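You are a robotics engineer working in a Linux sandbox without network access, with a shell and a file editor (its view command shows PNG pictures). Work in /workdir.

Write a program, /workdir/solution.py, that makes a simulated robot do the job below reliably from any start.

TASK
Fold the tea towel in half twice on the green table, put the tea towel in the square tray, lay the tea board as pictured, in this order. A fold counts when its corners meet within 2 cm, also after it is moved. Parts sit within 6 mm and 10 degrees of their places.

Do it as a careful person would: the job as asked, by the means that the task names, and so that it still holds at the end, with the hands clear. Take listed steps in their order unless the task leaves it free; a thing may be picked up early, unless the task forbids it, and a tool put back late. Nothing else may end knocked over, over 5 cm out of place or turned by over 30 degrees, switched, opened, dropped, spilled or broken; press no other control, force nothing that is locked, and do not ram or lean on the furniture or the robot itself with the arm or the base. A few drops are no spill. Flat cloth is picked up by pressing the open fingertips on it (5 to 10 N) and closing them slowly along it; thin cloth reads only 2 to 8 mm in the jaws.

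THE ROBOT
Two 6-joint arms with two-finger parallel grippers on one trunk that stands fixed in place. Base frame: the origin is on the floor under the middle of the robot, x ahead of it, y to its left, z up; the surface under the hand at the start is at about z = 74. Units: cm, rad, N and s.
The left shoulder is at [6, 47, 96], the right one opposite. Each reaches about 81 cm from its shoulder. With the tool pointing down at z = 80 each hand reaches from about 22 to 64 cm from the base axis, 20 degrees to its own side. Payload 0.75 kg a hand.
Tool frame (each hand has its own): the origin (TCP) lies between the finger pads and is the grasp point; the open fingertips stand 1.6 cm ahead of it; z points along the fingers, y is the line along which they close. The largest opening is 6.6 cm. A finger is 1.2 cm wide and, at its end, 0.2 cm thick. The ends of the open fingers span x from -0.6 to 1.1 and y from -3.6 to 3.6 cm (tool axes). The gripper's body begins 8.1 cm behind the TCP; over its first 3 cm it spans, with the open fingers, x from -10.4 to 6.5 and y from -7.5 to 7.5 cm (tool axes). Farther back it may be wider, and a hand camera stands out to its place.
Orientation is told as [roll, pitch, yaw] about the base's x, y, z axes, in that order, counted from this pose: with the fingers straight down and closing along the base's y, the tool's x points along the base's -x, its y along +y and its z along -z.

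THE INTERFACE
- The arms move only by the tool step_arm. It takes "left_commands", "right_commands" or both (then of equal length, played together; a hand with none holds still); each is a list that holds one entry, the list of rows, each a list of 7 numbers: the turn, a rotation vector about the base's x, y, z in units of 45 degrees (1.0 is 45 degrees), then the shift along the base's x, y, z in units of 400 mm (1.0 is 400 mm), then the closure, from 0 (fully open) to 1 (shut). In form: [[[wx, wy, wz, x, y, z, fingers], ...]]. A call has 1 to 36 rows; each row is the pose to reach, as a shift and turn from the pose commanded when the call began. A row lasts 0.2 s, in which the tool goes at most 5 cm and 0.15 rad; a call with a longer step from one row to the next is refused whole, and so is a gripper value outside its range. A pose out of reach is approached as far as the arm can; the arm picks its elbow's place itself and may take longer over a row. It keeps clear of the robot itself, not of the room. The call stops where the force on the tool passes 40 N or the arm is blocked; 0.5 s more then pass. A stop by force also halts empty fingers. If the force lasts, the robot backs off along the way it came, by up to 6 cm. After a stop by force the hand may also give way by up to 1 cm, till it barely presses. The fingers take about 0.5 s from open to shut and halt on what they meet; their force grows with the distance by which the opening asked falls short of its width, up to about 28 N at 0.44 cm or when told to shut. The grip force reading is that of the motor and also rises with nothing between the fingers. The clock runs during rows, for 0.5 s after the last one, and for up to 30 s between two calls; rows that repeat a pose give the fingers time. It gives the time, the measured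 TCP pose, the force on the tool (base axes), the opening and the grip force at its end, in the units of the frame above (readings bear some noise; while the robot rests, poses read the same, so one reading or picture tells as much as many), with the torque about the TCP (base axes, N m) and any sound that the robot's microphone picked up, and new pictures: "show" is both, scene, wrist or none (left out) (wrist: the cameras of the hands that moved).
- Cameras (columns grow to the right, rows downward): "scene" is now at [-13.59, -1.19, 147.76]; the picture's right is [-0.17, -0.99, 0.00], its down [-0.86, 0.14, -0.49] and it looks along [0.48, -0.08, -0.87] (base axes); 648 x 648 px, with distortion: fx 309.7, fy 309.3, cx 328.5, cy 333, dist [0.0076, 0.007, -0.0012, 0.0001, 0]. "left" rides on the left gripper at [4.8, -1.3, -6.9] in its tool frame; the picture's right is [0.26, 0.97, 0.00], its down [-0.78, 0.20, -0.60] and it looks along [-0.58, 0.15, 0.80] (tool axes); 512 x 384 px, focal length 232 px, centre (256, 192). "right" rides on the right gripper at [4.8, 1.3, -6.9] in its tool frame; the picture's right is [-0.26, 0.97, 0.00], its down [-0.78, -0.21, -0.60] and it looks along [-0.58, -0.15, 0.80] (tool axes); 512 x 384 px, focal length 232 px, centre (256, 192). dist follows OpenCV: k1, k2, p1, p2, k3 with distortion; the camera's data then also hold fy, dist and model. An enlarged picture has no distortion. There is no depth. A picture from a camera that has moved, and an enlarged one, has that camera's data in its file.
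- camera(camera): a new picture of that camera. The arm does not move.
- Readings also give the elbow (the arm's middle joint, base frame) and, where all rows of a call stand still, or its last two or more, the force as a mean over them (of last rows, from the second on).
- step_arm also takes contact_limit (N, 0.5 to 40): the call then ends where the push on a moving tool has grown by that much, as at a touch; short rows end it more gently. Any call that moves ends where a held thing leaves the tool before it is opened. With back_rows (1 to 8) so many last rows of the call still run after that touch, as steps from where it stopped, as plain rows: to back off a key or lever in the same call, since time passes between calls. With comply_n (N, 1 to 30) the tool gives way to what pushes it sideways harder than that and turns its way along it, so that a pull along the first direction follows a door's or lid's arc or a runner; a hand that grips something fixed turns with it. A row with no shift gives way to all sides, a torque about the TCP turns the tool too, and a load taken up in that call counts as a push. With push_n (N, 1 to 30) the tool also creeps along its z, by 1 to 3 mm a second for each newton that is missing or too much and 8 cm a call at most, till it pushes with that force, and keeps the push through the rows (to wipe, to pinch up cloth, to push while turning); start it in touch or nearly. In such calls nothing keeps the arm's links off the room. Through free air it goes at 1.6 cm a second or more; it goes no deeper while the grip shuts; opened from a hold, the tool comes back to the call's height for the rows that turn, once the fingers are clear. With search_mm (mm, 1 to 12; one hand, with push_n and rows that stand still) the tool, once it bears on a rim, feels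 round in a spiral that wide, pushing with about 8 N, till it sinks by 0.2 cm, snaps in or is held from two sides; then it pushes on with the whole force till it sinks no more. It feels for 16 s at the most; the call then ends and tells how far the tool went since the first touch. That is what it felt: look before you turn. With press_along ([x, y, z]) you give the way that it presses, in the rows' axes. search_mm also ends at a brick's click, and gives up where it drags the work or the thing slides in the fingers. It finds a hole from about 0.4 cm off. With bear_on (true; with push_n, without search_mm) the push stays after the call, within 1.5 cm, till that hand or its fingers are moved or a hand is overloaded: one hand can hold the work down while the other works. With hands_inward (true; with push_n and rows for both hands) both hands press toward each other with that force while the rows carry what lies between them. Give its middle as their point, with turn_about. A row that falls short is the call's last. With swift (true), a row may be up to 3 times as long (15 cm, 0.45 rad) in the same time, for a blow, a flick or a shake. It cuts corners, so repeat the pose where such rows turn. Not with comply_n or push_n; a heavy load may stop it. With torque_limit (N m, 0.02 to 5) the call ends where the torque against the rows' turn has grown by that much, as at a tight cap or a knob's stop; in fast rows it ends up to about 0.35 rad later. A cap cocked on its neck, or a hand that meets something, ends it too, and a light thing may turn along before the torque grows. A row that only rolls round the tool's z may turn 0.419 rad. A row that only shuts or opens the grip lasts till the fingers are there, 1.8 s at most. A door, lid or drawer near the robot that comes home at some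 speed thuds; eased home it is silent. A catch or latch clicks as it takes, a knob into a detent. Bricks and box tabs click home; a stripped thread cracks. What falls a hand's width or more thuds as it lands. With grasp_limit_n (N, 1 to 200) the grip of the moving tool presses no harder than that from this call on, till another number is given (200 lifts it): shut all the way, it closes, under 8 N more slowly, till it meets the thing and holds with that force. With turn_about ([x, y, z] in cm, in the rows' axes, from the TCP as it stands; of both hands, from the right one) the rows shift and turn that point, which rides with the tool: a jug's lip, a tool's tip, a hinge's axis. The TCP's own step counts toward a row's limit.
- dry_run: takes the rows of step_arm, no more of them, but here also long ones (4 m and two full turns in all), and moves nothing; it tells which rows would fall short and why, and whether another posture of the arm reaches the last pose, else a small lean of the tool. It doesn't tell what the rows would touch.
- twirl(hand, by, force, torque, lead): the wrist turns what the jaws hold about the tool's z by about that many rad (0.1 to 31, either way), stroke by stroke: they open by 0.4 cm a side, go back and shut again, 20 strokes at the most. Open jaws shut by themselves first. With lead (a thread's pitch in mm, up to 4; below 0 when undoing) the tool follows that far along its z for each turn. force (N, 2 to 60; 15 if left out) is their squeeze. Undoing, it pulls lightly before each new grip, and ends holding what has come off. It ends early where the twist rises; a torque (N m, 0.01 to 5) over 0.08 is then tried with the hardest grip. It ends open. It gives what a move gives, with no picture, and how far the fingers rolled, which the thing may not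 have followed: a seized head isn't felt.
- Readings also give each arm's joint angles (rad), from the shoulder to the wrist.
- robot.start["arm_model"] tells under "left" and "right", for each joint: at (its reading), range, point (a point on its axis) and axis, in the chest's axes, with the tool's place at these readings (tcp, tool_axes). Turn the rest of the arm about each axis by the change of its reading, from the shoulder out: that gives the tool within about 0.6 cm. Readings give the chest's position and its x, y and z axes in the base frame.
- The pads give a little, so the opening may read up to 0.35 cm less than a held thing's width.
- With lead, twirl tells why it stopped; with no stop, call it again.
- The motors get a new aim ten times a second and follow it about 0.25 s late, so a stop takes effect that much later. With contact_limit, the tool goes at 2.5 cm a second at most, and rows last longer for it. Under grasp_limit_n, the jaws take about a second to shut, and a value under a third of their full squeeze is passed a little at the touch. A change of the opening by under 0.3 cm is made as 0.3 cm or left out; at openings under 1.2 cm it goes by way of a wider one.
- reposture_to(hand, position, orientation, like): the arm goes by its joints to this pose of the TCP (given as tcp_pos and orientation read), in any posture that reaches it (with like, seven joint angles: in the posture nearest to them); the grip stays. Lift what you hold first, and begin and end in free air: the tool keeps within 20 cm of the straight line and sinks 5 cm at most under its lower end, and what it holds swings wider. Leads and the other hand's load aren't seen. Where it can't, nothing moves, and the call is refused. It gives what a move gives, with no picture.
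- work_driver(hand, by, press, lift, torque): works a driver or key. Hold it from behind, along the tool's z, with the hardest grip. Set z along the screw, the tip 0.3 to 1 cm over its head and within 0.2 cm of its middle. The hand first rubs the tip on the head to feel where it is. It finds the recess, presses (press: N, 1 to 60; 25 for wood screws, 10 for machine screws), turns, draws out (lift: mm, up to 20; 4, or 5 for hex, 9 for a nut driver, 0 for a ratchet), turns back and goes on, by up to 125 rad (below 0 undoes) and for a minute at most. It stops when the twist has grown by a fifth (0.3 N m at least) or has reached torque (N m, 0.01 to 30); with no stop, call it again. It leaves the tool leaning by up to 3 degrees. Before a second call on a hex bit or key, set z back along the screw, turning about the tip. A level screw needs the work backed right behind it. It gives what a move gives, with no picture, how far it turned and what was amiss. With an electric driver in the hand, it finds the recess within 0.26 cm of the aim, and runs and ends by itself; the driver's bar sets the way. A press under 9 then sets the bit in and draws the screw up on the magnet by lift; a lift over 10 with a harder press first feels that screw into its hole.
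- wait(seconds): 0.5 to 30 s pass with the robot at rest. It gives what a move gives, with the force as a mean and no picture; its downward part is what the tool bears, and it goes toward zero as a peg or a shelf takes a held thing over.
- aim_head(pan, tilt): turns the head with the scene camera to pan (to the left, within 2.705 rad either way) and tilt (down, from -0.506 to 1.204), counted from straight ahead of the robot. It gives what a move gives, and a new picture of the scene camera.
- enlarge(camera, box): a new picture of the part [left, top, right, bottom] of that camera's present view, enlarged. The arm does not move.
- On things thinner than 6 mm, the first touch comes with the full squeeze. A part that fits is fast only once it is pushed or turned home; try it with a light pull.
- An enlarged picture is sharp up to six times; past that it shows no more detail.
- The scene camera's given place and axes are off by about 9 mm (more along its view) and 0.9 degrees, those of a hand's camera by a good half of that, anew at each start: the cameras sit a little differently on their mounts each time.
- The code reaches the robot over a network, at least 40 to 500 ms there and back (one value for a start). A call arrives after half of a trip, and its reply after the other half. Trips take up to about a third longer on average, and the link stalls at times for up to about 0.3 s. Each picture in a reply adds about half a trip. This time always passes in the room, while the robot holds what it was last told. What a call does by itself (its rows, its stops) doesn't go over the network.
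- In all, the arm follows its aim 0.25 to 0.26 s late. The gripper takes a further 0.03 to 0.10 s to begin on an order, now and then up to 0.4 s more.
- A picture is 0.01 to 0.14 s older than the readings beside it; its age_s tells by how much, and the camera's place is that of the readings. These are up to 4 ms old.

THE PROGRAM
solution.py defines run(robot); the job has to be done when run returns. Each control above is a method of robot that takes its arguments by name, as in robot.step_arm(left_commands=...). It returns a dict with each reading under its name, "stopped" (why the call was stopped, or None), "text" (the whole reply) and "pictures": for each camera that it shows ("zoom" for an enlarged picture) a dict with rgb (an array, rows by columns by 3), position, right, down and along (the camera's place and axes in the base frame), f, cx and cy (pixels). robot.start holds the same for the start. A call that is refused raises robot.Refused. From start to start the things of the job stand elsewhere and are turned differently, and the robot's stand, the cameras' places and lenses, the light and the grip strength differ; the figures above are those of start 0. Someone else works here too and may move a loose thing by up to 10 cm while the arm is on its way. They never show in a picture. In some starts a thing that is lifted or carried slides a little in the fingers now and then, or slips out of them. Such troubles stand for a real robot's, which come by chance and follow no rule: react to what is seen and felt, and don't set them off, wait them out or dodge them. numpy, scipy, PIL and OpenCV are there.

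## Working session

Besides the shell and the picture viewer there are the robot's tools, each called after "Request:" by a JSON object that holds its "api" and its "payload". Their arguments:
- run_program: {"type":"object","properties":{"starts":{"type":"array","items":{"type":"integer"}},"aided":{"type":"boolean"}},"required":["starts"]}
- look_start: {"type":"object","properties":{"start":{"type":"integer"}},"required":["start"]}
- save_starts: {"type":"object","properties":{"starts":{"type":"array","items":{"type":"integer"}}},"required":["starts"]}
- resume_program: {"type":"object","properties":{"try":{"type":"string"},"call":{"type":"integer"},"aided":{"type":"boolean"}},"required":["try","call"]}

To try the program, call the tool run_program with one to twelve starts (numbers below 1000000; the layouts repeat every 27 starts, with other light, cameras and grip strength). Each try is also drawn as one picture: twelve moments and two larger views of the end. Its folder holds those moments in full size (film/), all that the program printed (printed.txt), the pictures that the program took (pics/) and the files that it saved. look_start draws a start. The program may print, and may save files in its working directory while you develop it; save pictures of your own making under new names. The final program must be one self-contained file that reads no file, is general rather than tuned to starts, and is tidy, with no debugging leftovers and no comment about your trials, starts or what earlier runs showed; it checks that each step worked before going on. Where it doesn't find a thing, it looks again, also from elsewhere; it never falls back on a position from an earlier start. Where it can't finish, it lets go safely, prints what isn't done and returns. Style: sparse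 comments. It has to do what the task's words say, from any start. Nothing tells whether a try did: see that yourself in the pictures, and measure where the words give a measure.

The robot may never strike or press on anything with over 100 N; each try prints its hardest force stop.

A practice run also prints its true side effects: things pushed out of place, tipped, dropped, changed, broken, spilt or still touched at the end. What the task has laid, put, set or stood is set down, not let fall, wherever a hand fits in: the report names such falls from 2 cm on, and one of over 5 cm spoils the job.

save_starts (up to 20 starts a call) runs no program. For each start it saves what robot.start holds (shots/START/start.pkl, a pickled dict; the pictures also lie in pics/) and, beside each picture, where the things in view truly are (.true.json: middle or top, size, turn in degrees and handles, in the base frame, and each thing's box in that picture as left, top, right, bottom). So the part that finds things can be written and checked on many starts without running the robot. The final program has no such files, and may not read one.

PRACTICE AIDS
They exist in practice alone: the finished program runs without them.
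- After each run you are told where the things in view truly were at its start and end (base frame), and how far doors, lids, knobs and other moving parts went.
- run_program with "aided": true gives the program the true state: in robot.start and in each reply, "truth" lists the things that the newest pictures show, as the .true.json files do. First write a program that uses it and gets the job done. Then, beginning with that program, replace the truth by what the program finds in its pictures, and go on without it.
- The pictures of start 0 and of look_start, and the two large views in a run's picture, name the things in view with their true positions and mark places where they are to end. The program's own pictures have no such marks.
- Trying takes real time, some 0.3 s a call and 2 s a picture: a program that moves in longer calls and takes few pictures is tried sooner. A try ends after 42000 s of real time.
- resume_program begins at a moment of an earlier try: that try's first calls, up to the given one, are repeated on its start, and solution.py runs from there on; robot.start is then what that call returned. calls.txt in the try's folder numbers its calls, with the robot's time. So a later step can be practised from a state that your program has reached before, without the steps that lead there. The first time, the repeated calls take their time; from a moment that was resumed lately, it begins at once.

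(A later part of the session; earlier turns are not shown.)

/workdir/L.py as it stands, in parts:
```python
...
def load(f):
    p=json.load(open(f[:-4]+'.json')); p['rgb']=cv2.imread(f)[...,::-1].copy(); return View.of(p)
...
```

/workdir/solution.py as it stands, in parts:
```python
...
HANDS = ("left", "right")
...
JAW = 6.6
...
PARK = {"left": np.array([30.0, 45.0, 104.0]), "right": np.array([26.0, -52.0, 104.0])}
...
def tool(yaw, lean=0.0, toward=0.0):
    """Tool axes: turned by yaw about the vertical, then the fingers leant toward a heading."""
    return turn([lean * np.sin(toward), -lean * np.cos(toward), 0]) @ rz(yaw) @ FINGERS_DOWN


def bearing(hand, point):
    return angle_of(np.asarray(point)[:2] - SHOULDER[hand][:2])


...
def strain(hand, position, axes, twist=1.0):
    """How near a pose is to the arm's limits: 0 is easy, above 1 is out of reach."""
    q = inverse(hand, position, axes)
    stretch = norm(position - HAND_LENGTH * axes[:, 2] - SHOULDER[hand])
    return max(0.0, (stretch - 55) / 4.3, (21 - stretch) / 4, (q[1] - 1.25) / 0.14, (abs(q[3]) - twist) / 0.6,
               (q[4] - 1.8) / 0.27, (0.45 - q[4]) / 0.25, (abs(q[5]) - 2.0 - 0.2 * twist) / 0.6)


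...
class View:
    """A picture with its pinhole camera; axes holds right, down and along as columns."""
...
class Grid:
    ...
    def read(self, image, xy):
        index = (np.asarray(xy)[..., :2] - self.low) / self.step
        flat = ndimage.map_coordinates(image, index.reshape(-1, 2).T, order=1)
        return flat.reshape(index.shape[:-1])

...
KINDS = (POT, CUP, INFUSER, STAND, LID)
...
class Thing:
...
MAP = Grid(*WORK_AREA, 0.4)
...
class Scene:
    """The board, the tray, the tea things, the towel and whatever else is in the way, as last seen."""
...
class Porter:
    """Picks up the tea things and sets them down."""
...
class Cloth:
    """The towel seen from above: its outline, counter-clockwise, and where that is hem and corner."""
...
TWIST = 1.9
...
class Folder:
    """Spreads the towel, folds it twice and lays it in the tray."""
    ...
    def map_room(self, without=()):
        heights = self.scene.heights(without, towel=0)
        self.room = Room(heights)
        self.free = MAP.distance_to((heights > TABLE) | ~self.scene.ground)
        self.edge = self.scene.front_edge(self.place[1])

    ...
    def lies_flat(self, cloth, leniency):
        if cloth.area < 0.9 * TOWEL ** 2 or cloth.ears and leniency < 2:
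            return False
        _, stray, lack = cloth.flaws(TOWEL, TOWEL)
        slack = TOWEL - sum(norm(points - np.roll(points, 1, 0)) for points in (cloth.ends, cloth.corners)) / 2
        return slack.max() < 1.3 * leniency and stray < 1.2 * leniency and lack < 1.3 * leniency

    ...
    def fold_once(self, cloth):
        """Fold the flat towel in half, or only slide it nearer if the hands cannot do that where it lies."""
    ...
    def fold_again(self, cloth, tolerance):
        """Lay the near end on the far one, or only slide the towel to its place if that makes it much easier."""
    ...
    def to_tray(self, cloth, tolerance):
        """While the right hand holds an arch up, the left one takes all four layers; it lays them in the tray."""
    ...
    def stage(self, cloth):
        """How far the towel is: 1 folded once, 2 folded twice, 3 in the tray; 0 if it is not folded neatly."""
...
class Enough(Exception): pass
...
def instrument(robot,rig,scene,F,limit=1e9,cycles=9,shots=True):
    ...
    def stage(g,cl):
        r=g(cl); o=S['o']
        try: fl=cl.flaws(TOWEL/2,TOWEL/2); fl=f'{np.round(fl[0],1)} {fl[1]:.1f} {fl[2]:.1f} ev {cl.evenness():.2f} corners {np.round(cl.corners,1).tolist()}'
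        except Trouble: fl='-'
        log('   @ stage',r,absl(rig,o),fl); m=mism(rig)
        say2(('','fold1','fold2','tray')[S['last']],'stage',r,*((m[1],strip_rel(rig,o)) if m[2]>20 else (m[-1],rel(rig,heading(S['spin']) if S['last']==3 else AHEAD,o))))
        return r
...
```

```bash
cd /workdir && cat > dry2.py <<'EOF'
import sys,glob,pickle,os,types
os.makedirs('/tmp/dry',exist_ok=True); os.chdir('/tmp/dry')
exec(open('/workdir/solution.py').read())
def log(*a): print(*a)
class FakeRobot:
    n=0;t=0;gauge=np.zeros(2);truth={'tea towel':{'own_corners':[[0,0,74],[1,0,74],[0,1,74],[1,1,74]],'top_z':75}}
class FakeRig(Rig):
    def __init__(s):
        s.closure={h:0. for h in HANDS}; s.P={h:(PARK[h],tool(bearing(h,PARK[h]))) for h in HANDS}; s.worst=0; s.rows=0; s.robot=FakeRobot()
    def pose(s,h): return s.P[h]
    def opening(s,h): return max(0.4,JAW*(1-s.closure[h]))
    def play(s,tracks,**o):
        for h,r in tracks.items():
            s.P[h]=r[-1][:2]; s.closure[h]=r[-1][2]; s.worst=max(s.worst,*(strain(h,p,a,TWIST) for p,a,_ in r))
        s.rows+=len(r)
def cloth_of(f):
    d=pickle.load(open(f+'.pkl','rb')); rgb=cv2.imread(f+'.png')[...,::-1]
    v=View(rgb=rgb,f=d['f'],centre=d['centre'],position=d['position'],axes=d['axes']); v.green=d['green']
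    ground=np.unpackbits(d['ground'])[:np.prod(MAP.shape)].reshape(MAP.shape).astype(bool)
    others=np.unpackbits(d['others'])[:rgb.shape[0]*rgb.shape[1]].reshape(rgb.shape[:2]).astype(bool)
    return Cloth(v,d['middle'],d['floor'],others,ground)
def snap(*a): pass
def save_state(*a,**k): pass
R='/workdir/runs/078_start%s/'%sys.argv[1]
for p in sorted(glob.glob(R+'st*.pkl'))[-4:]:
    d=pickle.load(open(p,'rb')); scene=Scene.__new__(Scene); scene.__dict__.update(d['scene']); rig=scene.rig=FakeRig()
    scene.loose,scene.laid=[[Thing(KINDS[k],f,y,p) for k,f,y,p in d[n]] for n in('loose','laid')]
    scene.survey=lambda:None
    P=Porter(rig,scene); P.clear=lambda h:None; F=Folder(rig,scene,P); F.map_room(); cl=cloth_of(R+'s%03d'%(d['n']-1)); F.look=lambda *a,**k:cl
    S=instrument(rig.robot,rig,scene,F); S['o']=[0,1,2,3]
    st=F.stage(cl); t0=time.time()
    if st==1: F.fold_again(cl,4)
    if st==2: F.to_tray(cl,4)
    if st==0 and F.lies_flat(cl,1.5): F.fold_once(cl)
    print('==',p[-9:],st,rig.rows,rig.worst,time.time()-t0)
EOF
python3 dry2.py 40 2>&1 | cut -c1-220
```

```text
   @ stage 0 A(1.0,0.0,z0.0) T(0.0,0.0,z0.0) U(1.0,1.0,z0.0) B(0.0,1.0,z0.0) [13.5 13.4 14.1 14.2] 0.5 0.5 ev 0.59 corners [[28.7, 10.7], [27.7, -17.0], [55.4, -18.0], [57.1, 10.3]]
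 stage 0 1.4 A(0.5,-0.5,z0.0) T(-0.5,-0.5,z0.0) U(0.5,0.5,z0.0) B(-0.5,0.5,z0.0) top 1.0
>>>  stage 0 1.4 A(0.5,-0.5,z0.0) T(-0.5,-0.5,z0.0) U(0.5,0.5,z0.0) B(-0.5,0.5,z0.0) top 1.0
   before [1.0, 1.0, 1.0, 1.0, 1.4, 1.4]
   halving right 5.005001361966188 (array([41.1,  0.8,  0. ]), 'right', 0.15, 0.2)
LAYERS [3, 2, 0, 1]
== st188.pkl 0 107 1.2561636025223182 5.067300081253052
   @ stage 1 A(1.0,0.0,z0.0) T(0.0,0.0,z0.0) U(1.0,1.0,z0.0) B(0.0,1.0,z0.0) [-0.6 14.1  0.3 14.7] 0.7 0.6 ev 0.58 corners [[26.8, -1.0], [27.2, -14.7], [55.6, -15.5], [55.7, -1.0]]
 stage 1 1.4 A(0.5,-0.5,z0.0) T(-0.5,-0.5,z0.0) U(0.5,0.5,z0.0) B(-0.5,0.5,z0.0) top 1.0
>>>  stage 1 1.4 A(0.5,-0.5,z0.0) T(-0.5,-0.5,z0.0) U(0.5,0.5,z0.0) B(-0.5,0.5,z0.0) top 1.0
   turning 1.6 [[26.7, -1.4], [27.3, -14.2], [55.6, -15.5], [55.7, -1.1]] [('l', 0.73, 0.75, 0.75, np.float64(-1.56), np.float64(-1.6), [0.0, 0.0, 0.1, 0.0]), ('r', 0.65, 0.65, 0.75, np.float64(1.53), np.float64(1.57), [
   turning 0.9 [[25.3, 7.5], [25.3, -6.7], [53.8, -6.7], [53.8, 7.5]] [('l', 0.73, 0.75, 0.75, np.float64(-1.57), np.float64(-1.61), [0.0, 0.0, 0.1, 0.0]), ('r', 0.73, 0.75, 0.75, np.float64(1.57), np.float64(1.61), [0.0
      press [-0.35  0.49  1.1 ] [-0.43 -0.42  1.06]
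      press [-0.35  0.49  1.1 ] [-0.43 -0.42  1.06]
   @ rise jaws 4.9 4.9 tips [41.3 -3.5  4.2] [ 41.5 -12.5   4.2] A(1.0,0.0,z0.0) T(0.0,0.0,z0.0) U(1.0,1.0,z0.0) B(0.0,1.0,z0.0)
      press [-0.35  0.49  1.11] [-0.44 -0.41  1.06]
      press [-0.35  0.49  1.11] [-0.44 -0.41  1.06]
   @ in jaws 3.8000000000000003 3.8000000000000003 tips [40.8 -4.6  1.7] [ 41.2 -11.3   1.5] A(1.0,0.0,z0.0) T(0.0,0.0,z0.0) U(1.0,1.0,z0.0) B(0.0,1.0,z0.0)
   jaws [0.4]
   @ took jaws 3.8000000000000003 0.4 tips [40.8 -4.6  1.7] [ 41.3 -12.8   0.5] A(1.0,0.0,z0.0) T(0.0,0.0,z0.0) U(1.0,1.0,z0.0) B(0.0,1.0,z0.0)
   jaws [0.4]
   @ took jaws 0.4 0.4 tips [29.4 -3.3  0.5] [ 41.3 -12.8   0.5] A(1.0,0.0,z0.0) T(0.0,0.0,z0.0) U(1.0,1.0,z0.0) B(0.0,1.0,z0.0)
   jaws [0.4]
   @ took jaws 0.4 0.4 tips [29.4 -3.3  0.5] [ 29.9 -12.3   0.5] A(1.0,0.0,z0.0) T(0.0,0.0,z0.0) U(1.0,1.0,z0.0) B(0.0,1.0,z0.0)
   @ aim left [[26.83, -1.37], [27.35, -14.19], [55.57, -15.46], [55.67, -1.08]] start [29.35 -3.33] grip [29.55 -3.24] end [52.62 -2.62 75.6 ]
   @ aim right [[26.83, -1.37], [27.35, -14.19], [55.57, -15.46], [55.67, -1.08]] start [ 29.93 -12.31] grip [ 30.13 -12.41] end [ 52.34 -12.62  75.6 ]
   @ land jaws 0.4 0.4 tips [52.6 -2.6  1.6] [ 52.3 -12.6   1.6] A(1.0,0.0,z0.0) T(0.0,0.0,z0.0) U(1.0,1.0,z0.0) B(0.0,1.0,z0.0)
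== st205.pkl 1 220 0.5891933668928401 0.07560539245605469
   @ stage 2 A(1.0,0.0,z0.0) T(0.0,0.0,z0.0) U(1.0,1.0,z0.0) B(0.0,1.0,z0.0) [ 0.1 -0.3  0.1 -0.1] 0.5 0.4 ev 0.27 corners [[41.6, -1.3], [42.2, -15.6], [56.2, -15.3], [55.7, -1.0]]
 stage 2 1.4 A(0.5,-0.5,z0.0) T(-0.5,-0.5,z0.0) U(0.5,0.5,z0.0) B(-0.5,0.5,z0.0) top 1.0
>>>  stage 2 1.4 A(0.5,-0.5,z0.0) T(-0.5,-0.5,z0.0) U(0.5,0.5,z0.0) B(-0.5,0.5,z0.0) top 1.0
   taking 1.0 [[41.6, -1.3], [42.2, -15.6], [56.4, -15.4], [55.7, -0.6]]
   taking 1.0 [[39.6, 7.9], [39.6, -6.3], [53.8, -6.3], [53.8, 7.9]]
   carrying 0.8 0.75 -1.52 [ 0.54  0.   18.  ]
      press [-0.44 -0.41  1.05]
      press [-0.44 -0.41  1.05]
      press [-0.4   0.44  1.11]
      press [-0.4   0.44  1.11]
   @ tin jaws 3.8000000000000003 tips [50.1 -4.6  1.7] A(1.0,0.0,z0.0) T(0.0,0.0,z0.0) U(1.0,1.0,z0.0) B(0.0,1.0,z0.0)
   jaws [0.4]
   @ ttook jaws 0.4 tips [50.3 -3.2  0.5] A(1.0,0.0,z0.0) T(0.0,0.0,z0.0) U(1.0,1.0,z0.0) B(0.0,1.0,z0.0)
   @ tland jaws 0.4 tips [60.5 32.9  1.5] A(1.0,0.0,z0.0) T(0.0,0.0,z0.0) U(1.0,1.0,z0.0) B(0.0,1.0,z0.0)
== st249.pkl 2 182 0.5032768026097905 1.2604331970214844
   @ stage 3 A(1.0,0.0,z0.0) T(0.0,0.0,z0.0) U(1.0,1.0,z0.0) B(0.0,1.0,z0.0) [-0.1 -0.2  0.   0.3] 0.6 0.8 ev 0.37 corners [[52.0, 32.3], [58.9, 19.9], [71.5, 26.1], [64.9, 38.8]]
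 stage 3 1.4 A(0.5,-0.5,z0.0) T(-0.5,-0.5,z0.0) U(0.5,0.5,z0.0) B(-0.5,0.5,z0.0) top 1.0
>>>  stage 3 1.4 A(0.5,-0.5,z0.0) T(-0.5,-0.5,z0.0) U(0.5,0.5,z0.0) B(-0.5,0.5,z0.0) top 1.0
== st286.pkl 3 0 0 4.0531158447265625e-06
```

Request:
{"api": "run_program", "payload": {"starts": [81,82,84,86,98,99,100,101,104,105,106,107], "aided": true}}

```text
start 81: the program ran to its end; ended at 1052 s after 614 calls; force stops 0; side effects: none; picture: runs/080_start81/film.png
truly, at the start (base frame, cm): tea towel middle [51.6, -11.9, 75.8], its own corners [[45.7, -4.6, 74.1], [46.5, -14.3, 74.1], [60.8, -20.5, 74.1], [60.4, -1.5, 74.1]], 34% lying open; green table top [58.8, 15.0, 74.0], turned 90.0 degrees; basket top [58.9, 24.0, 74.5], turned -91.0 degrees; bamboo tea board middle [44.6, -37.8, 75.1], turned -85.0 degrees; cup stand middle [30.4, 26.9, 74.6], turned 100.0 degrees; celadon cup middle [38.9, 29.9, 76.0], turned -96.0 degrees; cup stand middle [38.1, 2.0, 74.6], turned 83.0 degrees; celadon cup middle [40.8, 17.5, 76.0], turned 118.0 degrees; cup stand middle [30.4, 16.2, 74.6], turned 74.0 degrees; celadon cup middle [39.6, -19.7, 76.0], turned 100.0 degrees; small clay pot middle [76.0, -44.0, 76.8], turned -60.0 degrees; steel infuser middle [50.8, -0.4, 75.8], turned 100.0 degrees; clay lid middle [65.2, -36.2, 75.5], turned -104.0 degrees; thumb nut middle [35.8, 38.0, 74.5], turned -90.0 degrees; thumb nut middle [30.8, 38.0, 74.5], turned -90.0 degrees; square tray middle [58.9, 24.0, 75.5], turned -91.0 degrees
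truly, at the end (base frame, cm): tea towel middle [56.1, 29.8, 75.9], its own corners [[59.0, 37.5, 75.4], [58.8, 34.1, 74.6], [58.0, 37.1, 74.1], [59.0, 37.5, 74.9]], 23% lying open; green table top [58.8, 15.0, 74.0], turned 90.0 degrees; basket top [58.9, 24.0, 74.5], turned -91.0 degrees; bamboo tea board middle [44.6, -38.1, 75.1], turned -85.0 degrees; cup stand middle [35.1, -43.8, 76.2], turned 60.0 degrees; celadon cup middle [34.2, -34.1, 78.4], turned -167.0 degrees; cup stand middle [34.3, -34.2, 76.2], turned 53.0 degrees; celadon cup middle [35.1, -43.8, 78.4], turned 10.0 degrees; cup stand middle [41.7, -38.2, 76.2], turned 15.0 degrees; celadon cup middle [41.8, -38.5, 78.4], turned 71.0 degrees; small clay pot middle [53.3, -37.5, 78.4], turned -84.0 degrees; steel infuser middle [53.2, -37.3, 79.6], turned 60.0 degrees; clay lid middle [53.1, -37.2, 82.1], turned -94.0 degrees; thumb nut middle [30.8, 43.0, 74.5], turned -90.0 degrees; cell clamp middle [32.8, 49.2, 74.4], turned -90.0 degrees; thumb nut middle [35.8, 43.0, 74.5], turned -90.0 degrees
flat after 8 t 384.7
fold1 stage 1 0.8 T-A [-0.3  0.7] U-B [-0.2  0.4]
fold2 stage 2 1.3 A(0.2,-0.6,z0.7) T(0.3,-0.2,z0.4) U(-0.3,0.5,z0.2) B(-0.1,0.2,z0.1) top 1.9
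tray stage 0 3.5 A(0.7,0.7,z1.4) T(0.7,0.7,z0.9) U(-0.4,0.8,z0.1) B(-0.9,-2.3,z0.6) top 5.0
enough

start 82: the program ran to its end; ended at 931 s after 574 calls; force stops 0; side effects: none; picture: runs/080_start82/film.png
truly, at the start (base frame, cm): tea towel middle [51.6, -11.8, 75.8], its own corners [[45.7, -4.6, 74.1], [46.5, -14.3, 74.1], [60.8, -20.5, 74.1], [60.4, -1.5, 74.1]], 34% lying open; green table top [58.8, 15.0, 74.0], turned 90.0 degrees; basket top [55.4, 16.1, 74.5], turned 91.0 degrees; bamboo tea board middle [43.8, -43.5, 75.1], turned -89.0 degrees; cup stand middle [31.6, 31.9, 74.6], turned -108.0 degrees; celadon cup middle [53.9, 34.1, 76.0], turned 166.0 degrees; cup stand middle [34.5, 16.5, 74.6], turned -161.0 degrees; celadon cup middle [30.4, -11.2, 76.0], turned 68.0 degrees; cup stand middle [35.4, -24.0, 74.6], turned -119.0 degrees; celadon cup middle [39.1, 0.4, 76.0], turned 145.0 degrees; small clay pot middle [71.3, -43.4, 76.8], turned 16.0 degrees; steel infuser middle [46.1, -27.1, 75.8], turned 53.0 degrees; clay lid middle [66.7, -15.7, 75.5], turned -70.0 degrees; square tray middle [55.4, 16.1, 75.5], turned 91.0 degrees; thumb nut middle [35.8, 38.0, 74.5], turned -90.0 degrees; thumb nut middle [30.8, 38.0, 74.5], turned -90.0 degrees
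truly, at the end (base frame, cm): tea towel middle [56.3, 18.2, 75.0], its own corners [[62.5, 25.2, 75.2], [62.4, 24.8, 74.6], [62.8, 24.9, 74.7], [62.9, 25.1, 74.9]], 25% lying open; green table top [58.8, 15.0, 74.0], turned 90.0 degrees; basket top [55.3, 16.2, 74.5], turned 91.0 degrees; bamboo tea board middle [43.8, -43.5, 75.1], turned -89.0 degrees; cup stand middle [33.8, -48.5, 76.2], turned 173.0 degrees; celadon cup middle [33.8, -48.5, 78.4], turned 65.0 degrees; cup stand middle [33.7, -38.8, 76.2], turned 149.0 degrees; celadon cup middle [40.7, -43.6, 78.4], turned -23.0 degrees; cup stand middle [40.8, -43.5, 76.2], turned -158.0 degrees; celadon cup middle [33.7, -38.8, 78.4], turned 96.0 degrees; small clay pot middle [52.6, -43.4, 78.4], turned -89.0 degrees; steel infuser middle [52.9, -43.2, 79.6], turned 15.0 degrees; clay lid middle [52.8, -43.2, 82.1], turned -60.0 degrees; thumb nut middle [30.8, 43.0, 74.5], turned -90.0 degrees; cell clamp middle [32.8, 49.2, 74.4], turned -90.0 degrees; thumb nut middle [35.8, 43.0, 74.5], turned -90.0 degrees
flat after 4 t 281.4
fold1 stage 1 0.5 T-A [0.2 0.4] U-B [0.1 0.2]
fold2 stage 1 0.4 T-A [0.  0.3] U-B [0.  0.2]
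fold2 stage 2 1.0 A(-0.2,-0.1,z1.0) T(0.0,0.2,z0.5) U(0.0,0.1,z0.2) B(0.1,-0.1,z0.1) top 1.6
tray stage 2 1.0 A(-0.5,-0.0,z0.8) T(0.1,0.1,z0.5) U(0.1,0.1,z0.2) B(0.2,-0.1,z0.1) top 1.5
tray stage 3 0.7 A(-0.1,0.2,z1.2) T(0.3,0.1,z0.9) U(0.1,-0.1,z0.7) B(-0.3,-0.2,z0.6) top 3.1

start 84: the program ran to its end; ended at 1289 s after 714 calls; force stops 0; side effects: none; picture: runs/080_start84/film.png
truly, at the start (base frame, cm): tea towel middle [49.8, 0.8, 75.6], its own corners [[45.0, 6.6, 74.3], [45.0, -2.9, 74.1], [57.5, -6.3, 74.1], [60.0, 10.5, 74.1]], 34% lying open; green table top [58.8, 25.0, 74.0], turned 90.0 degrees; basket top [67.7, 32.2, 74.5], turned -72.0 degrees; bamboo tea board middle [43.8, -33.5, 75.1], turned -90.0 degrees; cup stand middle [40.7, 36.2, 74.6], turned -63.0 degrees; celadon cup middle [40.3, 26.6, 76.0], turned -166.0 degrees; cup stand middle [36.9, 13.0, 74.6], turned 34.0 degrees; celadon cup middle [53.2, 11.0, 76.0], turned 4.0 degrees; cup stand middle [38.0, -13.0, 74.6], turned 94.0 degrees; celadon cup middle [30.2, 22.6, 76.0], turned -152.0 degrees; small clay pot middle [72.4, -39.3, 76.8], turned 57.0 degrees; steel infuser middle [47.2, -12.2, 75.8], turned 70.0 degrees; clay lid middle [65.3, -21.0, 75.5], turned -42.0 degrees; thumb nut middle [35.8, 48.0, 74.5], turned -90.0 degrees; thumb nut middle [30.8, 48.0, 74.5], turned -90.0 degrees; square tray middle [67.7, 32.2, 75.5], turned -72.0 degrees
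truly, at the end (base frame, cm): tea towel middle [66.9, 33.1, 75.1], its own corners [[60.9, 39.8, 75.1], [60.1, 39.2, 74.6], [59.8, 39.6, 74.8], [60.9, 40.0, 74.9]], 26% lying open; green table top [58.8, 25.0, 74.0], turned 90.0 degrees; basket top [67.7, 32.2, 74.5], turned -72.0 degrees; bamboo tea board middle [43.8, -33.5, 75.1], turned -90.0 degrees; cup stand middle [33.9, -38.3, 76.2], turned -124.0 degrees; celadon cup middle [33.8, -28.8, 78.4], turned 125.0 degrees; cup stand middle [33.8, -28.7, 76.2], turned 3.0 degrees; celadon cup middle [33.9, -38.3, 78.4], turned -50.0 degrees; cup stand middle [40.8, -33.4, 76.2], turned 13.0 degrees; celadon cup middle [41.0, -33.4, 78.4], turned 148.0 degrees; small clay pot middle [52.6, -33.8, 78.4], turned -92.0 degrees; steel infuser middle [52.5, -33.5, 79.6], turned 47.0 degrees; clay lid middle [52.5, -33.4, 82.1], turned -64.0 degrees; thumb nut middle [30.8, 48.0, 74.5], turned -90.0 degrees; thumb nut middle [35.8, 48.0, 74.5], turned -90.0 degrees; thumb nut middle [30.8, 53.0, 74.5], turned -90.0 degrees
flat after 4 t 322.3
fold1 stage 1 0.7 T-A [-0.1  0.7] U-B [0.1 0.6]
fold2 stage 2 1.3 A(-0.1,-0.6,z0.7) T(-0.1,-0.1,z0.5) U(0.0,0.6,z0.3) B(0.1,0.1,z0.1) top 2.8
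tray stage 0 1.2 A(0.1,-0.5,z1.1) T(0.3,-0.5,z0.9) U(-0.0,0.6,z0.8) B(-0.4,0.3,z0.6) top 3.3
enough

start 86: the program ran to its end; ended at 874 s after 579 calls; force stops 0; side effects: none; picture: runs/080_start86/film.png
truly, at the start (base frame, cm): tea towel middle [51.6, -11.8, 75.8], its own corners [[45.7, -4.6, 74.1], [46.5, -14.3, 74.1], [60.8, -20.5, 74.1], [60.4, -1.5, 74.1]], 34% lying open; green table top [58.8, 15.0, 74.0], turned 90.0 degrees; basket top [59.4, 11.7, 74.5], turned -6.0 degrees; bamboo tea board middle [42.8, -43.1, 75.1], turned -92.0 degrees; cup stand middle [35.9, 31.9, 74.6], turned 167.0 degrees; celadon cup middle [51.8, 33.3, 76.0], turned 112.0 degrees; cup stand middle [39.7, 22.2, 74.6], turned -88.0 degrees; celadon cup middle [39.3, -3.4, 76.0], turned 90.0 degrees; cup stand middle [37.5, -14.5, 74.6], turned 176.0 degrees; celadon cup middle [40.8, 11.4, 76.0], turned -113.0 degrees; small clay pot middle [72.7, -46.0, 76.8], turned 111.0 degrees; steel infuser middle [65.5, -32.0, 75.8], turned -68.0 degrees; clay lid middle [46.0, -21.0, 75.5], turned 93.0 degrees; square tray middle [59.4, 11.7, 75.5], turned -6.0 degrees; thumb nut middle [35.8, 38.0, 74.5], turned -90.0 degrees; thumb nut middle [30.8, 38.0, 74.5], turned -90.0 degrees
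truly, at the end (base frame, cm): tea towel middle [59.8, 13.4, 75.0], its own corners [[66.2, 20.1, 75.1], [65.1, 20.4, 74.6], [65.6, 20.6, 74.6], [66.5, 20.3, 74.8]], 26% lying open; green table top [58.8, 15.0, 74.0], turned 90.0 degrees; basket top [59.4, 12.1, 74.5], turned -7.0 degrees; bamboo tea board middle [38.3, -44.0, 75.1], turned -92.0 degrees; cup stand middle [28.2, -48.4, 76.2], turned 45.0 degrees; celadon cup middle [28.4, -48.5, 78.4], turned 22.0 degrees; cup stand middle [28.5, -38.8, 76.2], turned -168.0 degrees; celadon cup middle [35.3, -43.8, 78.4], turned 32.0 degrees; cup stand middle [35.4, -43.9, 76.2], turned 106.0 degrees; celadon cup middle [28.4, -38.9, 78.4], turned -158.0 degrees; small clay pot middle [47.0, -44.8, 78.4], turned -93.0 degrees; clay lid middle [46.7, -44.4, 82.1], turned 54.0 degrees; thumb nut middle [30.8, 43.0, 74.5], turned -90.0 degrees; thumb nut middle [35.8, 43.0, 74.5], turned -90.0 degrees; cell clamp middle [32.8, 49.2, 74.4], turned -90.0 degrees; thumb nut middle [30.8, 38.0, 74.5], turned -90.0 degrees
flat after 4 t 251.8
fold1 stage 1 1.1 T-A [0.7 0.9] U-B [ 0.2 -0.1]
fold2 stage 1 1.1 T-A [0.5 1. ] U-B [0.3 0. ]
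fold2 stage 2 1.6 A(0.2,-0.7,z0.6) T(0.6,-0.4,z0.4) U(-0.2,0.6,z0.2) B(-0.5,0.6,z0.1) top 2.0
tray stage 2 1.4 A(0.1,-0.6,z0.6) T(0.5,-0.4,z0.4) U(-0.2,0.6,z0.2) B(-0.5,0.6,z0.1) top 1.6
tray stage 3 1.4 A(0.3,-0.3,z1.1) T(0.6,-0.1,z0.8) U(-0.2,0.3,z0.6) B(-0.7,0.1,z0.6) top 3.0

start 98: the program ran to its end; ended at 990 s after 635 calls; force stops 0; side effects: none; picture: runs/080_start98/film.png
truly, at the start (base frame, cm): tea towel middle [52.8, -2.7, 75.9], its own corners [[49.1, 4.6, 74.7], [49.1, -5.5, 74.1], [62.0, -9.1, 74.1], [63.1, 1.0, 74.6]], 31% lying open; green table top [58.8, 25.0, 74.0], turned 90.0 degrees; basket top [59.7, 20.8, 74.5], turned 176.0 degrees; bamboo tea board middle [43.8, -33.5, 75.1], turned -90.0 degrees; cup stand middle [43.0, 33.2, 74.6], turned -96.0 degrees; celadon cup middle [35.0, 27.8, 76.0], turned 96.0 degrees; cup stand middle [29.9, 15.7, 74.6], turned 92.0 degrees; celadon cup middle [29.2, -2.4, 76.0], turned -111.0 degrees; cup stand middle [37.9, 16.0, 74.6], turned 162.0 degrees; celadon cup middle [40.4, 7.9, 76.0], turned 95.0 degrees; small clay pot middle [73.6, -36.6, 76.8], turned 90.0 degrees; steel infuser middle [64.0, -17.2, 75.8], turned -30.0 degrees; clay lid middle [40.0, -6.2, 75.5], turned -8.0 degrees; square tray middle [59.7, 20.8, 75.5], turned 176.0 degrees
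truly, at the end (base frame, cm): tea towel middle [41.9, -5.2, 74.2], its own corners [[31.3, 9.3, 74.1], [30.2, -19.2, 74.1], [55.2, -19.9, 74.1], [54.9, 7.8, 74.9]], 92% lying open; green table top [58.8, 25.0, 74.0], turned 90.0 degrees; basket top [59.7, 21.1, 74.5], turned 175.0 degrees; bamboo tea board middle [43.8, -33.5, 75.1], turned -90.0 degrees; cup stand middle [33.8, -38.2, 76.2], turned 123.0 degrees; celadon cup middle [40.9, -33.6, 78.4], turned 67.0 degrees; cup stand middle [40.8, -33.5, 76.2], turned 6.0 degrees; celadon cup middle [33.9, -38.3, 78.4], turned 158.0 degrees; cup stand middle [33.8, -28.6, 76.2], turned 44.0 degrees; celadon cup middle [33.7, -28.6, 78.4], turned 5.0 degrees; small clay pot middle [52.5, -33.8, 78.4], turned -92.0 degrees; clay lid middle [52.4, -33.3, 82.1], turned -118.0 degrees; thumb nut middle [30.8, 48.0, 74.5], turned -90.0 degrees; thumb nut middle [35.8, 48.0, 74.5], turned -90.0 degrees; thumb nut middle [30.8, 53.0, 74.5], turned -90.0 degrees; thumb nut middle [35.8, 53.0, 74.5], turned -90.0 degrees
enough

start 99: the program ran to its end; ended at 1010 s after 596 calls; force stops 1, the hardest at 40 N; side effects: none; picture: runs/080_start99/film.png
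truly, at the start (base frame, cm): tea towel middle [51.6, -11.9, 75.8], its own corners [[45.7, -4.6, 74.1], [46.5, -14.3, 74.1], [60.8, -20.5, 74.1], [60.4, -1.5, 74.1]], 34% lying open; green table top [58.8, 15.0, 74.0], turned 90.0 degrees; basket top [57.6, 12.7, 74.5], turned -12.0 degrees; bamboo tea board middle [41.9, -42.1, 75.1], turned -96.0 degrees; cup stand middle [65.3, 30.9, 74.6], turned -177.0 degrees; celadon cup middle [42.7, 30.9, 76.0], turned 112.0 degrees; cup stand middle [31.2, 27.1, 74.6], turned 148.0 degrees; celadon cup middle [40.7, 22.6, 76.0], turned -88.0 degrees; cup stand middle [37.8, -2.5, 74.6], turned -138.0 degrees; celadon cup middle [32.9, 12.2, 76.0], turned 33.0 degrees; small clay pot middle [71.8, -43.8, 76.8], turned 179.0 degrees; steel infuser middle [47.1, -21.9, 75.8], turned 56.0 degrees; clay lid middle [56.7, -25.6, 75.5], turned -26.0 degrees; square tray middle [57.6, 12.7, 75.5], turned -12.0 degrees
truly, at the end (base frame, cm): tea towel middle [57.2, 20.9, 76.3], its own corners [[63.1, 26.2, 75.5], [60.9, 20.7, 76.6], [60.4, 27.8, 74.1], [61.4, 27.0, 74.9]], 22% lying open; green table top [58.8, 15.0, 74.0], turned 90.0 degrees; basket top [57.6, 12.7, 74.5], turned -12.0 degrees; bamboo tea board middle [41.7, -41.8, 75.1], turned -97.0 degrees; cup stand middle [31.1, -45.4, 76.2], turned 83.0 degrees; celadon cup middle [32.2, -35.6, 78.4], turned 59.0 degrees; cup stand middle [38.8, -41.5, 76.2], turned 78.0 degrees; celadon cup middle [38.8, -41.3, 78.4], turned -160.0 degrees; cup stand middle [32.4, -35.8, 76.2], turned 142.0 degrees; celadon cup middle [30.9, -45.2, 78.4], turned -109.0 degrees; small clay pot middle [50.4, -42.9, 78.4], turned -93.0 degrees; steel infuser middle [50.3, -42.8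, 79.6], turned 36.0 degrees; clay lid middle [50.2, -42.9, 82.1], turned -36.0 degrees; thumb nut middle [30.8, 43.0, 74.5], turned -90.0 degrees; cell clamp middle [32.8, 49.2, 74.4], turned -90.0 degrees; thumb nut middle [35.8, 43.0, 74.5], turned -90.0 degrees
flat after 3 t 299.4
fold1 stage 1 0.5 T-A [ 0.3 -0.1] U-B [0.4 0.2]
fold2 stage 1 0.5 T-A [0.2 0. ] U-B [0.3 0.3]
fold2 stage 2 1.3 A(0.3,-0.5,z0.7) T(0.3,-0.5,z0.4) U(-0.2,0.6,z0.3) B(-0.5,0.4,z0.1) top 2.1
tray stage 2 1.4 A(0.0,-0.4,z0.8) T(0.3,-0.6,z0.5) U(-0.1,0.7,z0.2) B(-0.4,0.4,z0.1) top 2.1
tray stage 0 7.4 A(1.8,0.8,z2.2) T(0.1,1.7,z1.6) U(-1.2,2.3,z0.1) B(-0.7,-4.7,z2.6) top 6.0
enough

start 100: the program ran to its end; ended at 1109 s after 609 calls; force stops 0; side effects: none; picture: runs/080_start100/film.png
truly, at the start (base frame, cm): tea towel middle [48.0, -13.6, 75.9], its own corners [[43.5, -6.2, 74.3], [43.5, -15.6, 74.1], [57.7, -18.9, 74.2], [52.9, -2.9, 74.1]], 34% lying open; green table top [58.8, 15.0, 74.0], turned 90.0 degrees; basket top [57.2, 22.1, 74.5], turned -106.0 degrees; bamboo tea board middle [46.2, -44.4, 75.1], turned -90.0 degrees; cup stand middle [29.6, 26.3, 74.6], turned -86.0 degrees; celadon cup middle [37.8, 27.5, 76.0], turned -26.0 degrees; cup stand middle [36.0, -12.2, 74.6], turned -176.0 degrees; celadon cup middle [51.2, 0.3, 76.0], turned 95.0 degrees; cup stand middle [59.7, 3.0, 74.6], turned 25.0 degrees; celadon cup middle [30.5, 15.0, 76.0], turned -142.0 degrees; small clay pot middle [79.9, -44.4, 76.8], turned -89.0 degrees; steel infuser middle [67.1, -14.0, 75.8], turned -115.0 degrees; clay lid middle [30.6, -21.7, 75.5], turned 29.0 degrees; square tray middle [57.2, 22.1, 75.5], turned -106.0 degrees; thumb nut middle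 [35.8, 38.0, 74.5], turned -90.0 degrees; thumb nut middle [30.8, 38.0, 74.5], turned -90.0 degrees
truly, at the end (base frame, cm): tea towel middle [57.1, 23.3, 75.1], its own corners [[58.2, 31.9, 76.4], [57.0, 32.4, 74.6], [56.8, 32.6, 74.7], [58.0, 32.1, 75.3]], 26% lying open; green table top [58.8, 15.0, 74.0], turned 90.0 degrees; basket top [57.3, 22.4, 74.5], turned -107.0 degrees; bamboo tea board middle [46.2, -44.4, 75.1], turned -90.0 degrees; cup stand middle [36.3, -39.5, 76.2], turned -136.0 degrees; celadon cup middle [36.5, -39.5, 78.4], turned -107.0 degrees; cup stand middle [43.2, -44.3, 76.2], turned 133.0 degrees; celadon cup middle [36.3, -49.2, 78.4], turned 78.0 degrees; cup stand middle [36.1, -49.2, 76.2], turned -14.0 degrees; celadon cup middle [43.2, -44.3, 78.4], turned 153.0 degrees; small clay pot middle [54.8, -44.5, 78.5], turned -89.0 degrees; steel infuser middle [55.0, -44.2, 79.7], turned -102.0 degrees; clay lid middle [55.2, -44.2, 82.3], turned -31.0 degrees; thumb nut middle [30.8, 43.0, 74.5], turned -90.0 degrees; cell clamp middle [32.8, 49.2, 74.4], turned -90.0 degrees; thumb nut middle [35.8, 43.0, 74.5], turned -90.0 degrees
flat after 8 t 407.1
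fold1 stage 1 0.7 T-A [0.2 0.5] U-B [0.2 0.4]
fold2 stage 2 1.6 A(-0.2,-0.7,z0.7) T(0.1,-0.7,z0.4) U(0.1,0.8,z0.3) B(-0.1,0.5,z0.1) top 1.6
tray stage 3 2.3 A(0.3,-0.7,z2.4) T(0.3,-0.4,z1.3) U(-0.3,0.7,z0.7) B(-0.3,0.4,z0.6) top 3.2

start 101: the program ran to its end; ended at 1189 s after 625 calls; force stops 0; side effects: none; picture: runs/080_start101/film.png
truly, at the start (base frame, cm): tea towel middle [56.0, -8.3, 75.8], its own corners [[49.8, -0.1, 74.1], [57.2, -8.1, 74.1], [66.0, -15.5, 74.2], [59.8, -0.2, 74.1]], 33% lying open; green table top [63.8, 20.0, 74.0], turned 90.0 degrees; basket top [63.0, 20.8, 74.5], turned -90.0 degrees; bamboo tea board middle [48.8, -38.5, 75.1], turned -90.0 degrees; cup stand middle [33.0, 36.2, 74.6], turned -61.0 degrees; celadon cup middle [63.9, 39.6, 76.0], turned -4.0 degrees; cup stand middle [41.2, 8.5, 74.6], turned 147.0 degrees; celadon cup middle [38.1, -12.8, 76.0], turned -111.0 degrees; cup stand middle [31.5, 15.2, 74.6], turned -83.0 degrees; celadon cup middle [44.7, 32.9, 76.0], turned 148.0 degrees; small clay pot middle [77.8, -39.7, 76.8], turned -13.0 degrees; steel infuser middle [64.7, -20.9, 75.8], turned 93.0 degrees; clay lid middle [50.0, -18.1, 75.5], turned -1.0 degrees; thumb nut middle [35.8, 43.0, 74.5], turned -90.0 degrees; thumb nut middle [40.8, 43.0, 74.5], turned -90.0 degrees; square tray middle [63.0, 20.8, 75.5], turned -90.0 degrees
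truly, at the end (base frame, cm): tea towel middle [62.3, 29.2, 75.8], its own corners [[68.4, 35.5, 74.6], [66.3, 34.9, 76.5], [67.5, 35.3, 74.4], [66.7, 36.3, 74.1]], 24% lying open; green table top [63.8, 20.0, 74.0], turned 90.0 degrees; basket top [63.0, 20.8, 74.5], turned -90.0 degrees; bamboo tea board middle [48.8, -38.5, 75.1], turned -90.0 degrees; cup stand middle [38.8, -43.3, 76.2], turned -150.0 degrees; celadon cup middle [38.9, -43.3, 78.4], turned -93.0 degrees; cup stand middle [38.8, -33.8, 76.2], turned 98.0 degrees; celadon cup middle [45.8, -38.7, 78.4], turned 173.0 degrees; cup stand middle [45.7, -38.6, 76.2], turned -143.0 degrees; celadon cup middle [38.9, -33.7, 78.4], turned 69.0 degrees; small clay pot middle [57.5, -38.8, 78.5], turned -89.0 degrees; clay lid middle [57.8, -38.6, 82.3], turned -24.0 degrees; thumb nut middle [35.8, 43.0, 74.5], turned -90.0 degrees; thumb nut middle [35.8, 48.0, 74.5], turned -90.0 degrees; thumb nut middle [40.8, 43.0, 74.5], turned -90.0 degrees; thumb nut middle [40.8, 48.0, 74.5], turned -90.0 degrees
flat after 6 t 412.1
fold1 stage 1 3.0 T-A [-2.   2.3] U-B [-0.5  1.3]
fold2 stage 2 3.8 A(-0.6,-2.2,z1.5) T(0.7,0.4,z0.9) U(-0.1,1.4,z0.4) B(0.2,0.4,z0.5) top 2.9
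tray stage 0 2.9 A(-1.0,-0.5,z2.5) T(1.2,-0.1,z0.6) U(-0.5,0.8,z0.1) B(0.3,-0.2,z0.4) top 4.1
enough

start 104: the program ran to its end; ended at 974 s after 535 calls; force stops 0; side effects: none; picture: runs/080_start104/film.png
truly, at the start (base frame, cm): tea towel middle [51.6, -16.9, 75.8], its own corners [[45.7, -9.6, 74.1], [46.5, -19.3, 74.1], [60.8, -25.5, 74.1], [60.4, -6.5, 74.1]], 34% lying open; green table top [58.8, 10.0, 74.0], turned 90.0 degrees; basket top [58.0, 5.0, 74.5], turned 1.0 degrees; bamboo tea board middle [42.7, -47.6, 75.1], turned -92.0 degrees; cup stand middle [32.7, 25.8, 74.6], turned 56.0 degrees; celadon cup middle [44.0, 27.4, 76.0], turned -157.0 degrees; cup stand middle [33.8, 15.6, 74.6], turned -41.0 degrees; celadon cup middle [33.1, -17.8, 76.0], turned 90.0 degrees; cup stand middle [41.8, -5.3, 74.6], turned -95.0 degrees; celadon cup middle [39.9, 5.0, 76.0], turned 157.0 degrees; small clay pot middle [78.7, -51.9, 76.8], turned -159.0 degrees; steel infuser middle [67.0, -30.6, 75.8], turned -82.0 degrees; clay lid middle [54.7, -28.4, 75.5], turned 171.0 degrees; square tray middle [58.0, 5.0, 75.5], turned 1.0 degrees; thumb nut middle [35.8, 33.0, 74.5], turned -90.0 degrees; thumb nut middle [30.8, 33.0, 74.5], turned -90.0 degrees
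truly, at the end (base frame, cm): tea towel middle [48.6, -21.9, 74.2], its own corners [[31.9, -10.9, 74.1], [37.7, -37.3, 76.0], [65.6, -32.9, 74.1], [57.0, -8.1, 74.1]], 97% lying open; green table top [58.8, 10.0, 74.0], turned 90.0 degrees; basket top [58.0, 5.0, 74.5], turned 1.0 degrees; bamboo tea board middle [42.7, -47.6, 75.1], turned -92.0 degrees; cup stand middle [32.5, -52.1, 76.2], turned -53.0 degrees; celadon cup middle [32.7, -52.3, 78.4], turned 133.0 degrees; cup stand middle [39.9, -47.5, 76.2], turned -141.0 degrees; celadon cup middle [39.9, -47.5, 78.4], turned 51.0 degrees; cup stand middle [33.0, -42.5, 76.2], turned -95.0 degrees; celadon cup middle [33.2, -42.6, 78.4], turned 40.0 degrees; small clay pot middle [51.4, -48.2, 78.4], turned -95.0 degrees; clay lid middle [51.3, -48.0, 82.1], turned 151.0 degrees; cell clamp middle [32.8, 44.2, 74.4], turned -90.0 degrees; cell clamp middle [32.8, 49.0, 74.4], turned -90.0 degrees; thumb nut middle [30.8, 38.0, 74.5], turned -90.0 degrees; contact plate middle [32.8, 55.5, 75.5], turned -90.0 degrees
enough

start 105: the program ran to its end; ended at 833 s after 545 calls; force stops 0; side effects: none; picture: runs/080_start105/film.png
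truly, at the start (base frame, cm): tea towel middle [51.6, -21.9, 75.8], its own corners [[45.7, -14.6, 74.1], [46.5, -24.3, 74.1], [60.8, -30.5, 74.1], [60.4, -11.5, 74.1]], 34% lying open; green table top [58.8, 5.0, 74.0], turned 90.0 degrees; basket top [58.0, 12.2, 74.5], turned 2.0 degrees; bamboo tea board middle [44.6, -42.0, 75.1], turned 89.0 degrees; cup stand middle [41.2, -0.6, 74.6], turned -108.0 degrees; celadon cup middle [38.1, 19.0, 76.0], turned -106.0 degrees; cup stand middle [35.6, -14.3, 74.6], turned 176.0 degrees; celadon cup middle [31.3, 6.6, 76.0], turned 116.0 degrees; cup stand middle [40.1, -25.6, 74.6], turned 77.0 degrees; celadon cup middle [53.0, -5.4, 76.0], turned 32.0 degrees; small clay pot middle [73.8, -55.8, 76.8], turned -139.0 degrees; steel infuser middle [66.1, -29.2, 75.8], turned -83.0 degrees; clay lid middle [67.0, -42.5, 75.5], turned -86.0 degrees; thumb nut middle [35.8, 28.0, 74.5], turned -90.0 degrees; thumb nut middle [30.8, 28.0, 74.5], turned -90.0 degrees; square tray middle [58.0, 12.2, 75.5], turned 2.0 degrees
truly, at the end (base frame, cm): tea towel middle [40.7, -11.9, 74.5], its own corners [[27.1, -4.8, 74.1], [54.3, -5.7, 74.1], [53.7, -4.7, 74.1], [28.5, -4.6, 74.3]], 47% lying open; green table top [58.8, 5.0, 74.0], turned 90.0 degrees; basket top [58.0, 12.2, 74.5], turned 2.0 degrees; bamboo tea board middle [44.6, -42.0, 75.1], turned 89.0 degrees; cup stand middle [47.4, -42.1, 76.2], turned -168.0 degrees; celadon cup middle [47.3, -42.1, 78.4], turned -179.0 degrees; cup stand middle [54.4, -47.0, 76.2], turned 127.0 degrees; celadon cup middle [54.4, -47.0, 78.4], turned 58.0 degrees; cup stand middle [54.6, -37.3, 76.2], turned 68.0 degrees; celadon cup middle [54.6, -37.2, 78.4], turned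 -5.0 degrees; small clay pot middle [35.6, -41.7, 78.4], turned 90.0 degrees; clay lid middle [35.6, -42.0, 82.1], turned -102.0 degrees; contact plate middle [32.8, 50.5, 75.5], turned -90.0 degrees; cell clamp middle [32.8, 44.0, 74.4], turned -90.0 degrees; contact plate middle [32.8, 54.5, 75.5], turned -90.0 degrees; cell clamp middle [32.8, 39.2, 74.4], turned -90.0 degrees
flat after 4 t 332.8
fold1 stage 1 2.6 T-A [1.1 1.2] U-B [1.1 2.4]
fold2 stage 1 2.5 T-A [0.9 1.7] U-B [0.7 2.4]
jaws [0.79]
fold2 stage 0 1.4 T-A [1.4 0.2] U-B [-0.6  1. ]
enough

start 106: the program ran to its end; ended at 865 s after 553 calls; force stops 0; side effects: none; picture: runs/080_start106/film.png
truly, at the start (base frame, cm): tea towel middle [51.6, -11.9, 75.8], its own corners [[45.7, -4.6, 74.1], [46.5, -14.3, 74.1], [60.8, -20.5, 74.1], [60.4, -1.5, 74.1]], 34% lying open; green table top [58.8, 15.0, 74.0], turned 90.0 degrees; basket top [55.1, 22.9, 74.5], turned -100.0 degrees; bamboo tea board middle [43.8, -43.5, 75.1], turned -90.0 degrees; cup stand middle [37.0, 30.6, 74.6], turned 62.0 degrees; celadon cup middle [35.3, 0.7, 76.0], turned 125.0 degrees; cup stand middle [33.8, 17.7, 74.6], turned -34.0 degrees; celadon cup middle [48.4, 3.4, 76.0], turned -77.0 degrees; cup stand middle [33.5, -27.0, 74.6], turned -35.0 degrees; celadon cup middle [33.3, -8.9, 76.0], turned 32.0 degrees; small clay pot middle [76.4, -42.8, 76.8], turned 163.0 degrees; steel infuser middle [58.4, -27.4, 75.8], turned -33.0 degrees; clay lid middle [49.5, -23.7, 75.5], turned 1.0 degrees; square tray middle [55.1, 22.9, 75.5], turned -100.0 degrees; thumb nut middle [35.8, 38.0, 74.5], turned -90.0 degrees; thumb nut middle [30.8, 38.0, 74.5], turned -90.0 degrees
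truly, at the end (base frame, cm): tea towel middle [55.7, 24.4, 75.1], its own corners [[64.3, 28.0, 75.3], [63.4, 28.8, 74.6], [63.7, 28.9, 74.6], [64.5, 28.1, 75.1]], 26% lying open; green table top [58.8, 15.0, 74.0], turned 90.0 degrees; basket top [55.0, 23.1, 74.5], turned -100.0 degrees; bamboo tea board middle [43.6, -43.2, 75.1], turned -91.0 degrees; cup stand middle [33.5, -48.0, 76.2], turned -58.0 degrees; celadon cup middle [33.6, -38.2, 78.4], turned 86.0 degrees; cup stand middle [33.8, -38.3, 76.2], turned -74.0 degrees; celadon cup middle [33.4, -48.0, 78.4], turned 162.0 degrees; cup stand middle [40.7, -43.2, 76.2], turned -67.0 degrees; celadon cup middle [40.4, -43.0, 78.4], turned -8.0 degrees; small clay pot middle [52.4, -43.4, 78.4], turned -93.0 degrees; steel infuser middle [52.6, -43.1, 79.6], turned -63.0 degrees; clay lid middle [52.6, -43.1, 82.1], turned -32.0 degrees; thumb nut middle [30.8, 43.0, 74.5], turned -90.0 degrees; cell clamp middle [32.8, 49.2, 74.4], turned -90.0 degrees; thumb nut middle [35.8, 43.0, 74.5], turned -90.0 degrees
flat after 4 t 279.1
fold1 stage 1 0.6 T-A [-0.1  0.6] U-B [-0.4  0.2]
fold2 stage 2 1.6 A(0.1,-0.9,z0.7) T(0.2,-0.2,z0.4) U(-0.2,0.7,z0.2) B(-0.0,0.5,z0.1) top 1.8
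tray stage 3 1.4 A(0.4,-0.3,z1.3) T(0.6,-0.2,z1.1) U(-0.4,0.3,z0.6) B(-0.7,0.2,z0.6) top 2.9

start 107: the program ran to its end; ended at 1091 s after 594 calls; force stops 0; side effects: none; picture: runs/080_start107/film.png
truly, at the start (base frame, cm): tea towel middle [49.2, -2.8, 75.7], its own corners [[44.9, 3.2, 74.1], [43.9, -5.6, 74.2], [56.1, -10.7, 74.1], [59.6, 7.0, 74.1]], 31% lying open; green table top [58.8, 25.0, 74.0], turned 90.0 degrees; basket top [61.3, 34.8, 74.5], turned -92.0 degrees; bamboo tea board middle [43.8, -33.5, 75.1], turned -90.0 degrees; cup stand middle [39.6, 12.8, 74.6], turned -63.0 degrees; celadon cup middle [40.4, 41.6, 76.0], turned -93.0 degrees; cup stand middle [34.1, 3.4, 74.6], turned -9.0 degrees; celadon cup middle [54.8, 13.8, 76.0], turned -123.0 degrees; cup stand middle [36.5, 33.2, 74.6], turned 61.0 degrees; celadon cup middle [37.1, -12.4, 76.0], turned -121.0 degrees; small clay pot middle [69.9, -34.2, 76.8], turned -149.0 degrees; steel infuser middle [65.1, -14.5, 75.8], turned -107.0 degrees; clay lid middle [66.4, -7.1, 75.5], turned -86.0 degrees; square tray middle [61.3, 34.8, 75.5], turned -92.0 degrees; thumb nut middle [35.8, 48.0, 74.5], turned -90.0 degrees; thumb nut middle [30.8, 48.0, 74.5], turned -90.0 degrees
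truly, at the end (base frame, cm): tea towel middle [61.1, 36.1, 75.0], its own corners [[59.3, 44.7, 76.2], [58.4, 44.6, 74.6], [58.6, 45.0, 75.0], [59.5, 45.0, 76.2]], 26% lying open; green table top [58.8, 25.0, 74.0], turned 90.0 degrees; basket top [61.3, 34.8, 74.5], turned -92.0 degrees; bamboo tea board middle [43.8, -33.5, 75.1], turned -90.0 degrees; cup stand middle [40.8, -33.4, 76.2], turned -113.0 degrees; celadon cup middle [33.8, -38.4, 78.4], turned 167.0 degrees; cup stand middle [33.8, -28.7, 76.2], turned -38.0 degrees; celadon cup middle [33.9, -28.6, 78.4], turned 177.0 degrees; cup stand middle [33.7, -38.3, 76.2], turned -19.0 degrees; celadon cup middle [40.7, -33.5, 78.4], turned 128.0 degrees; small clay pot middle [52.5, -33.7, 78.4], turned -89.0 degrees; clay lid middle [52.6, -33.5, 82.1], turned -153.0 degrees; thumb nut middle [30.8, 48.0, 74.5], turned -90.0 degrees; thumb nut middle [35.8, 48.0, 74.5], turned -90.0 degrees; thumb nut middle [30.8, 53.0, 74.5], turned -90.0 degrees; thumb nut middle [35.8, 53.0, 74.5], turned -90.0 degrees
flat after 4 t 292.2
fold1 stage 1 0.8 T-A [-0.4  0.7] U-B [-0.2  0.4]
fold2 stage 2 1.4 A(-0.2,-0.6,z1.3) T(0.4,0.1,z0.7) U(-0.2,0.5,z0.4) B(-0.1,0.2,z0.1) top 2.8
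tray stage 0 2.0 A(0.1,-0.4,z2.2) T(0.4,-0.4,z2.2) U(-0.0,0.4,z1.0) B(-0.5,0.4,z0.6) top 2.8
enough
```

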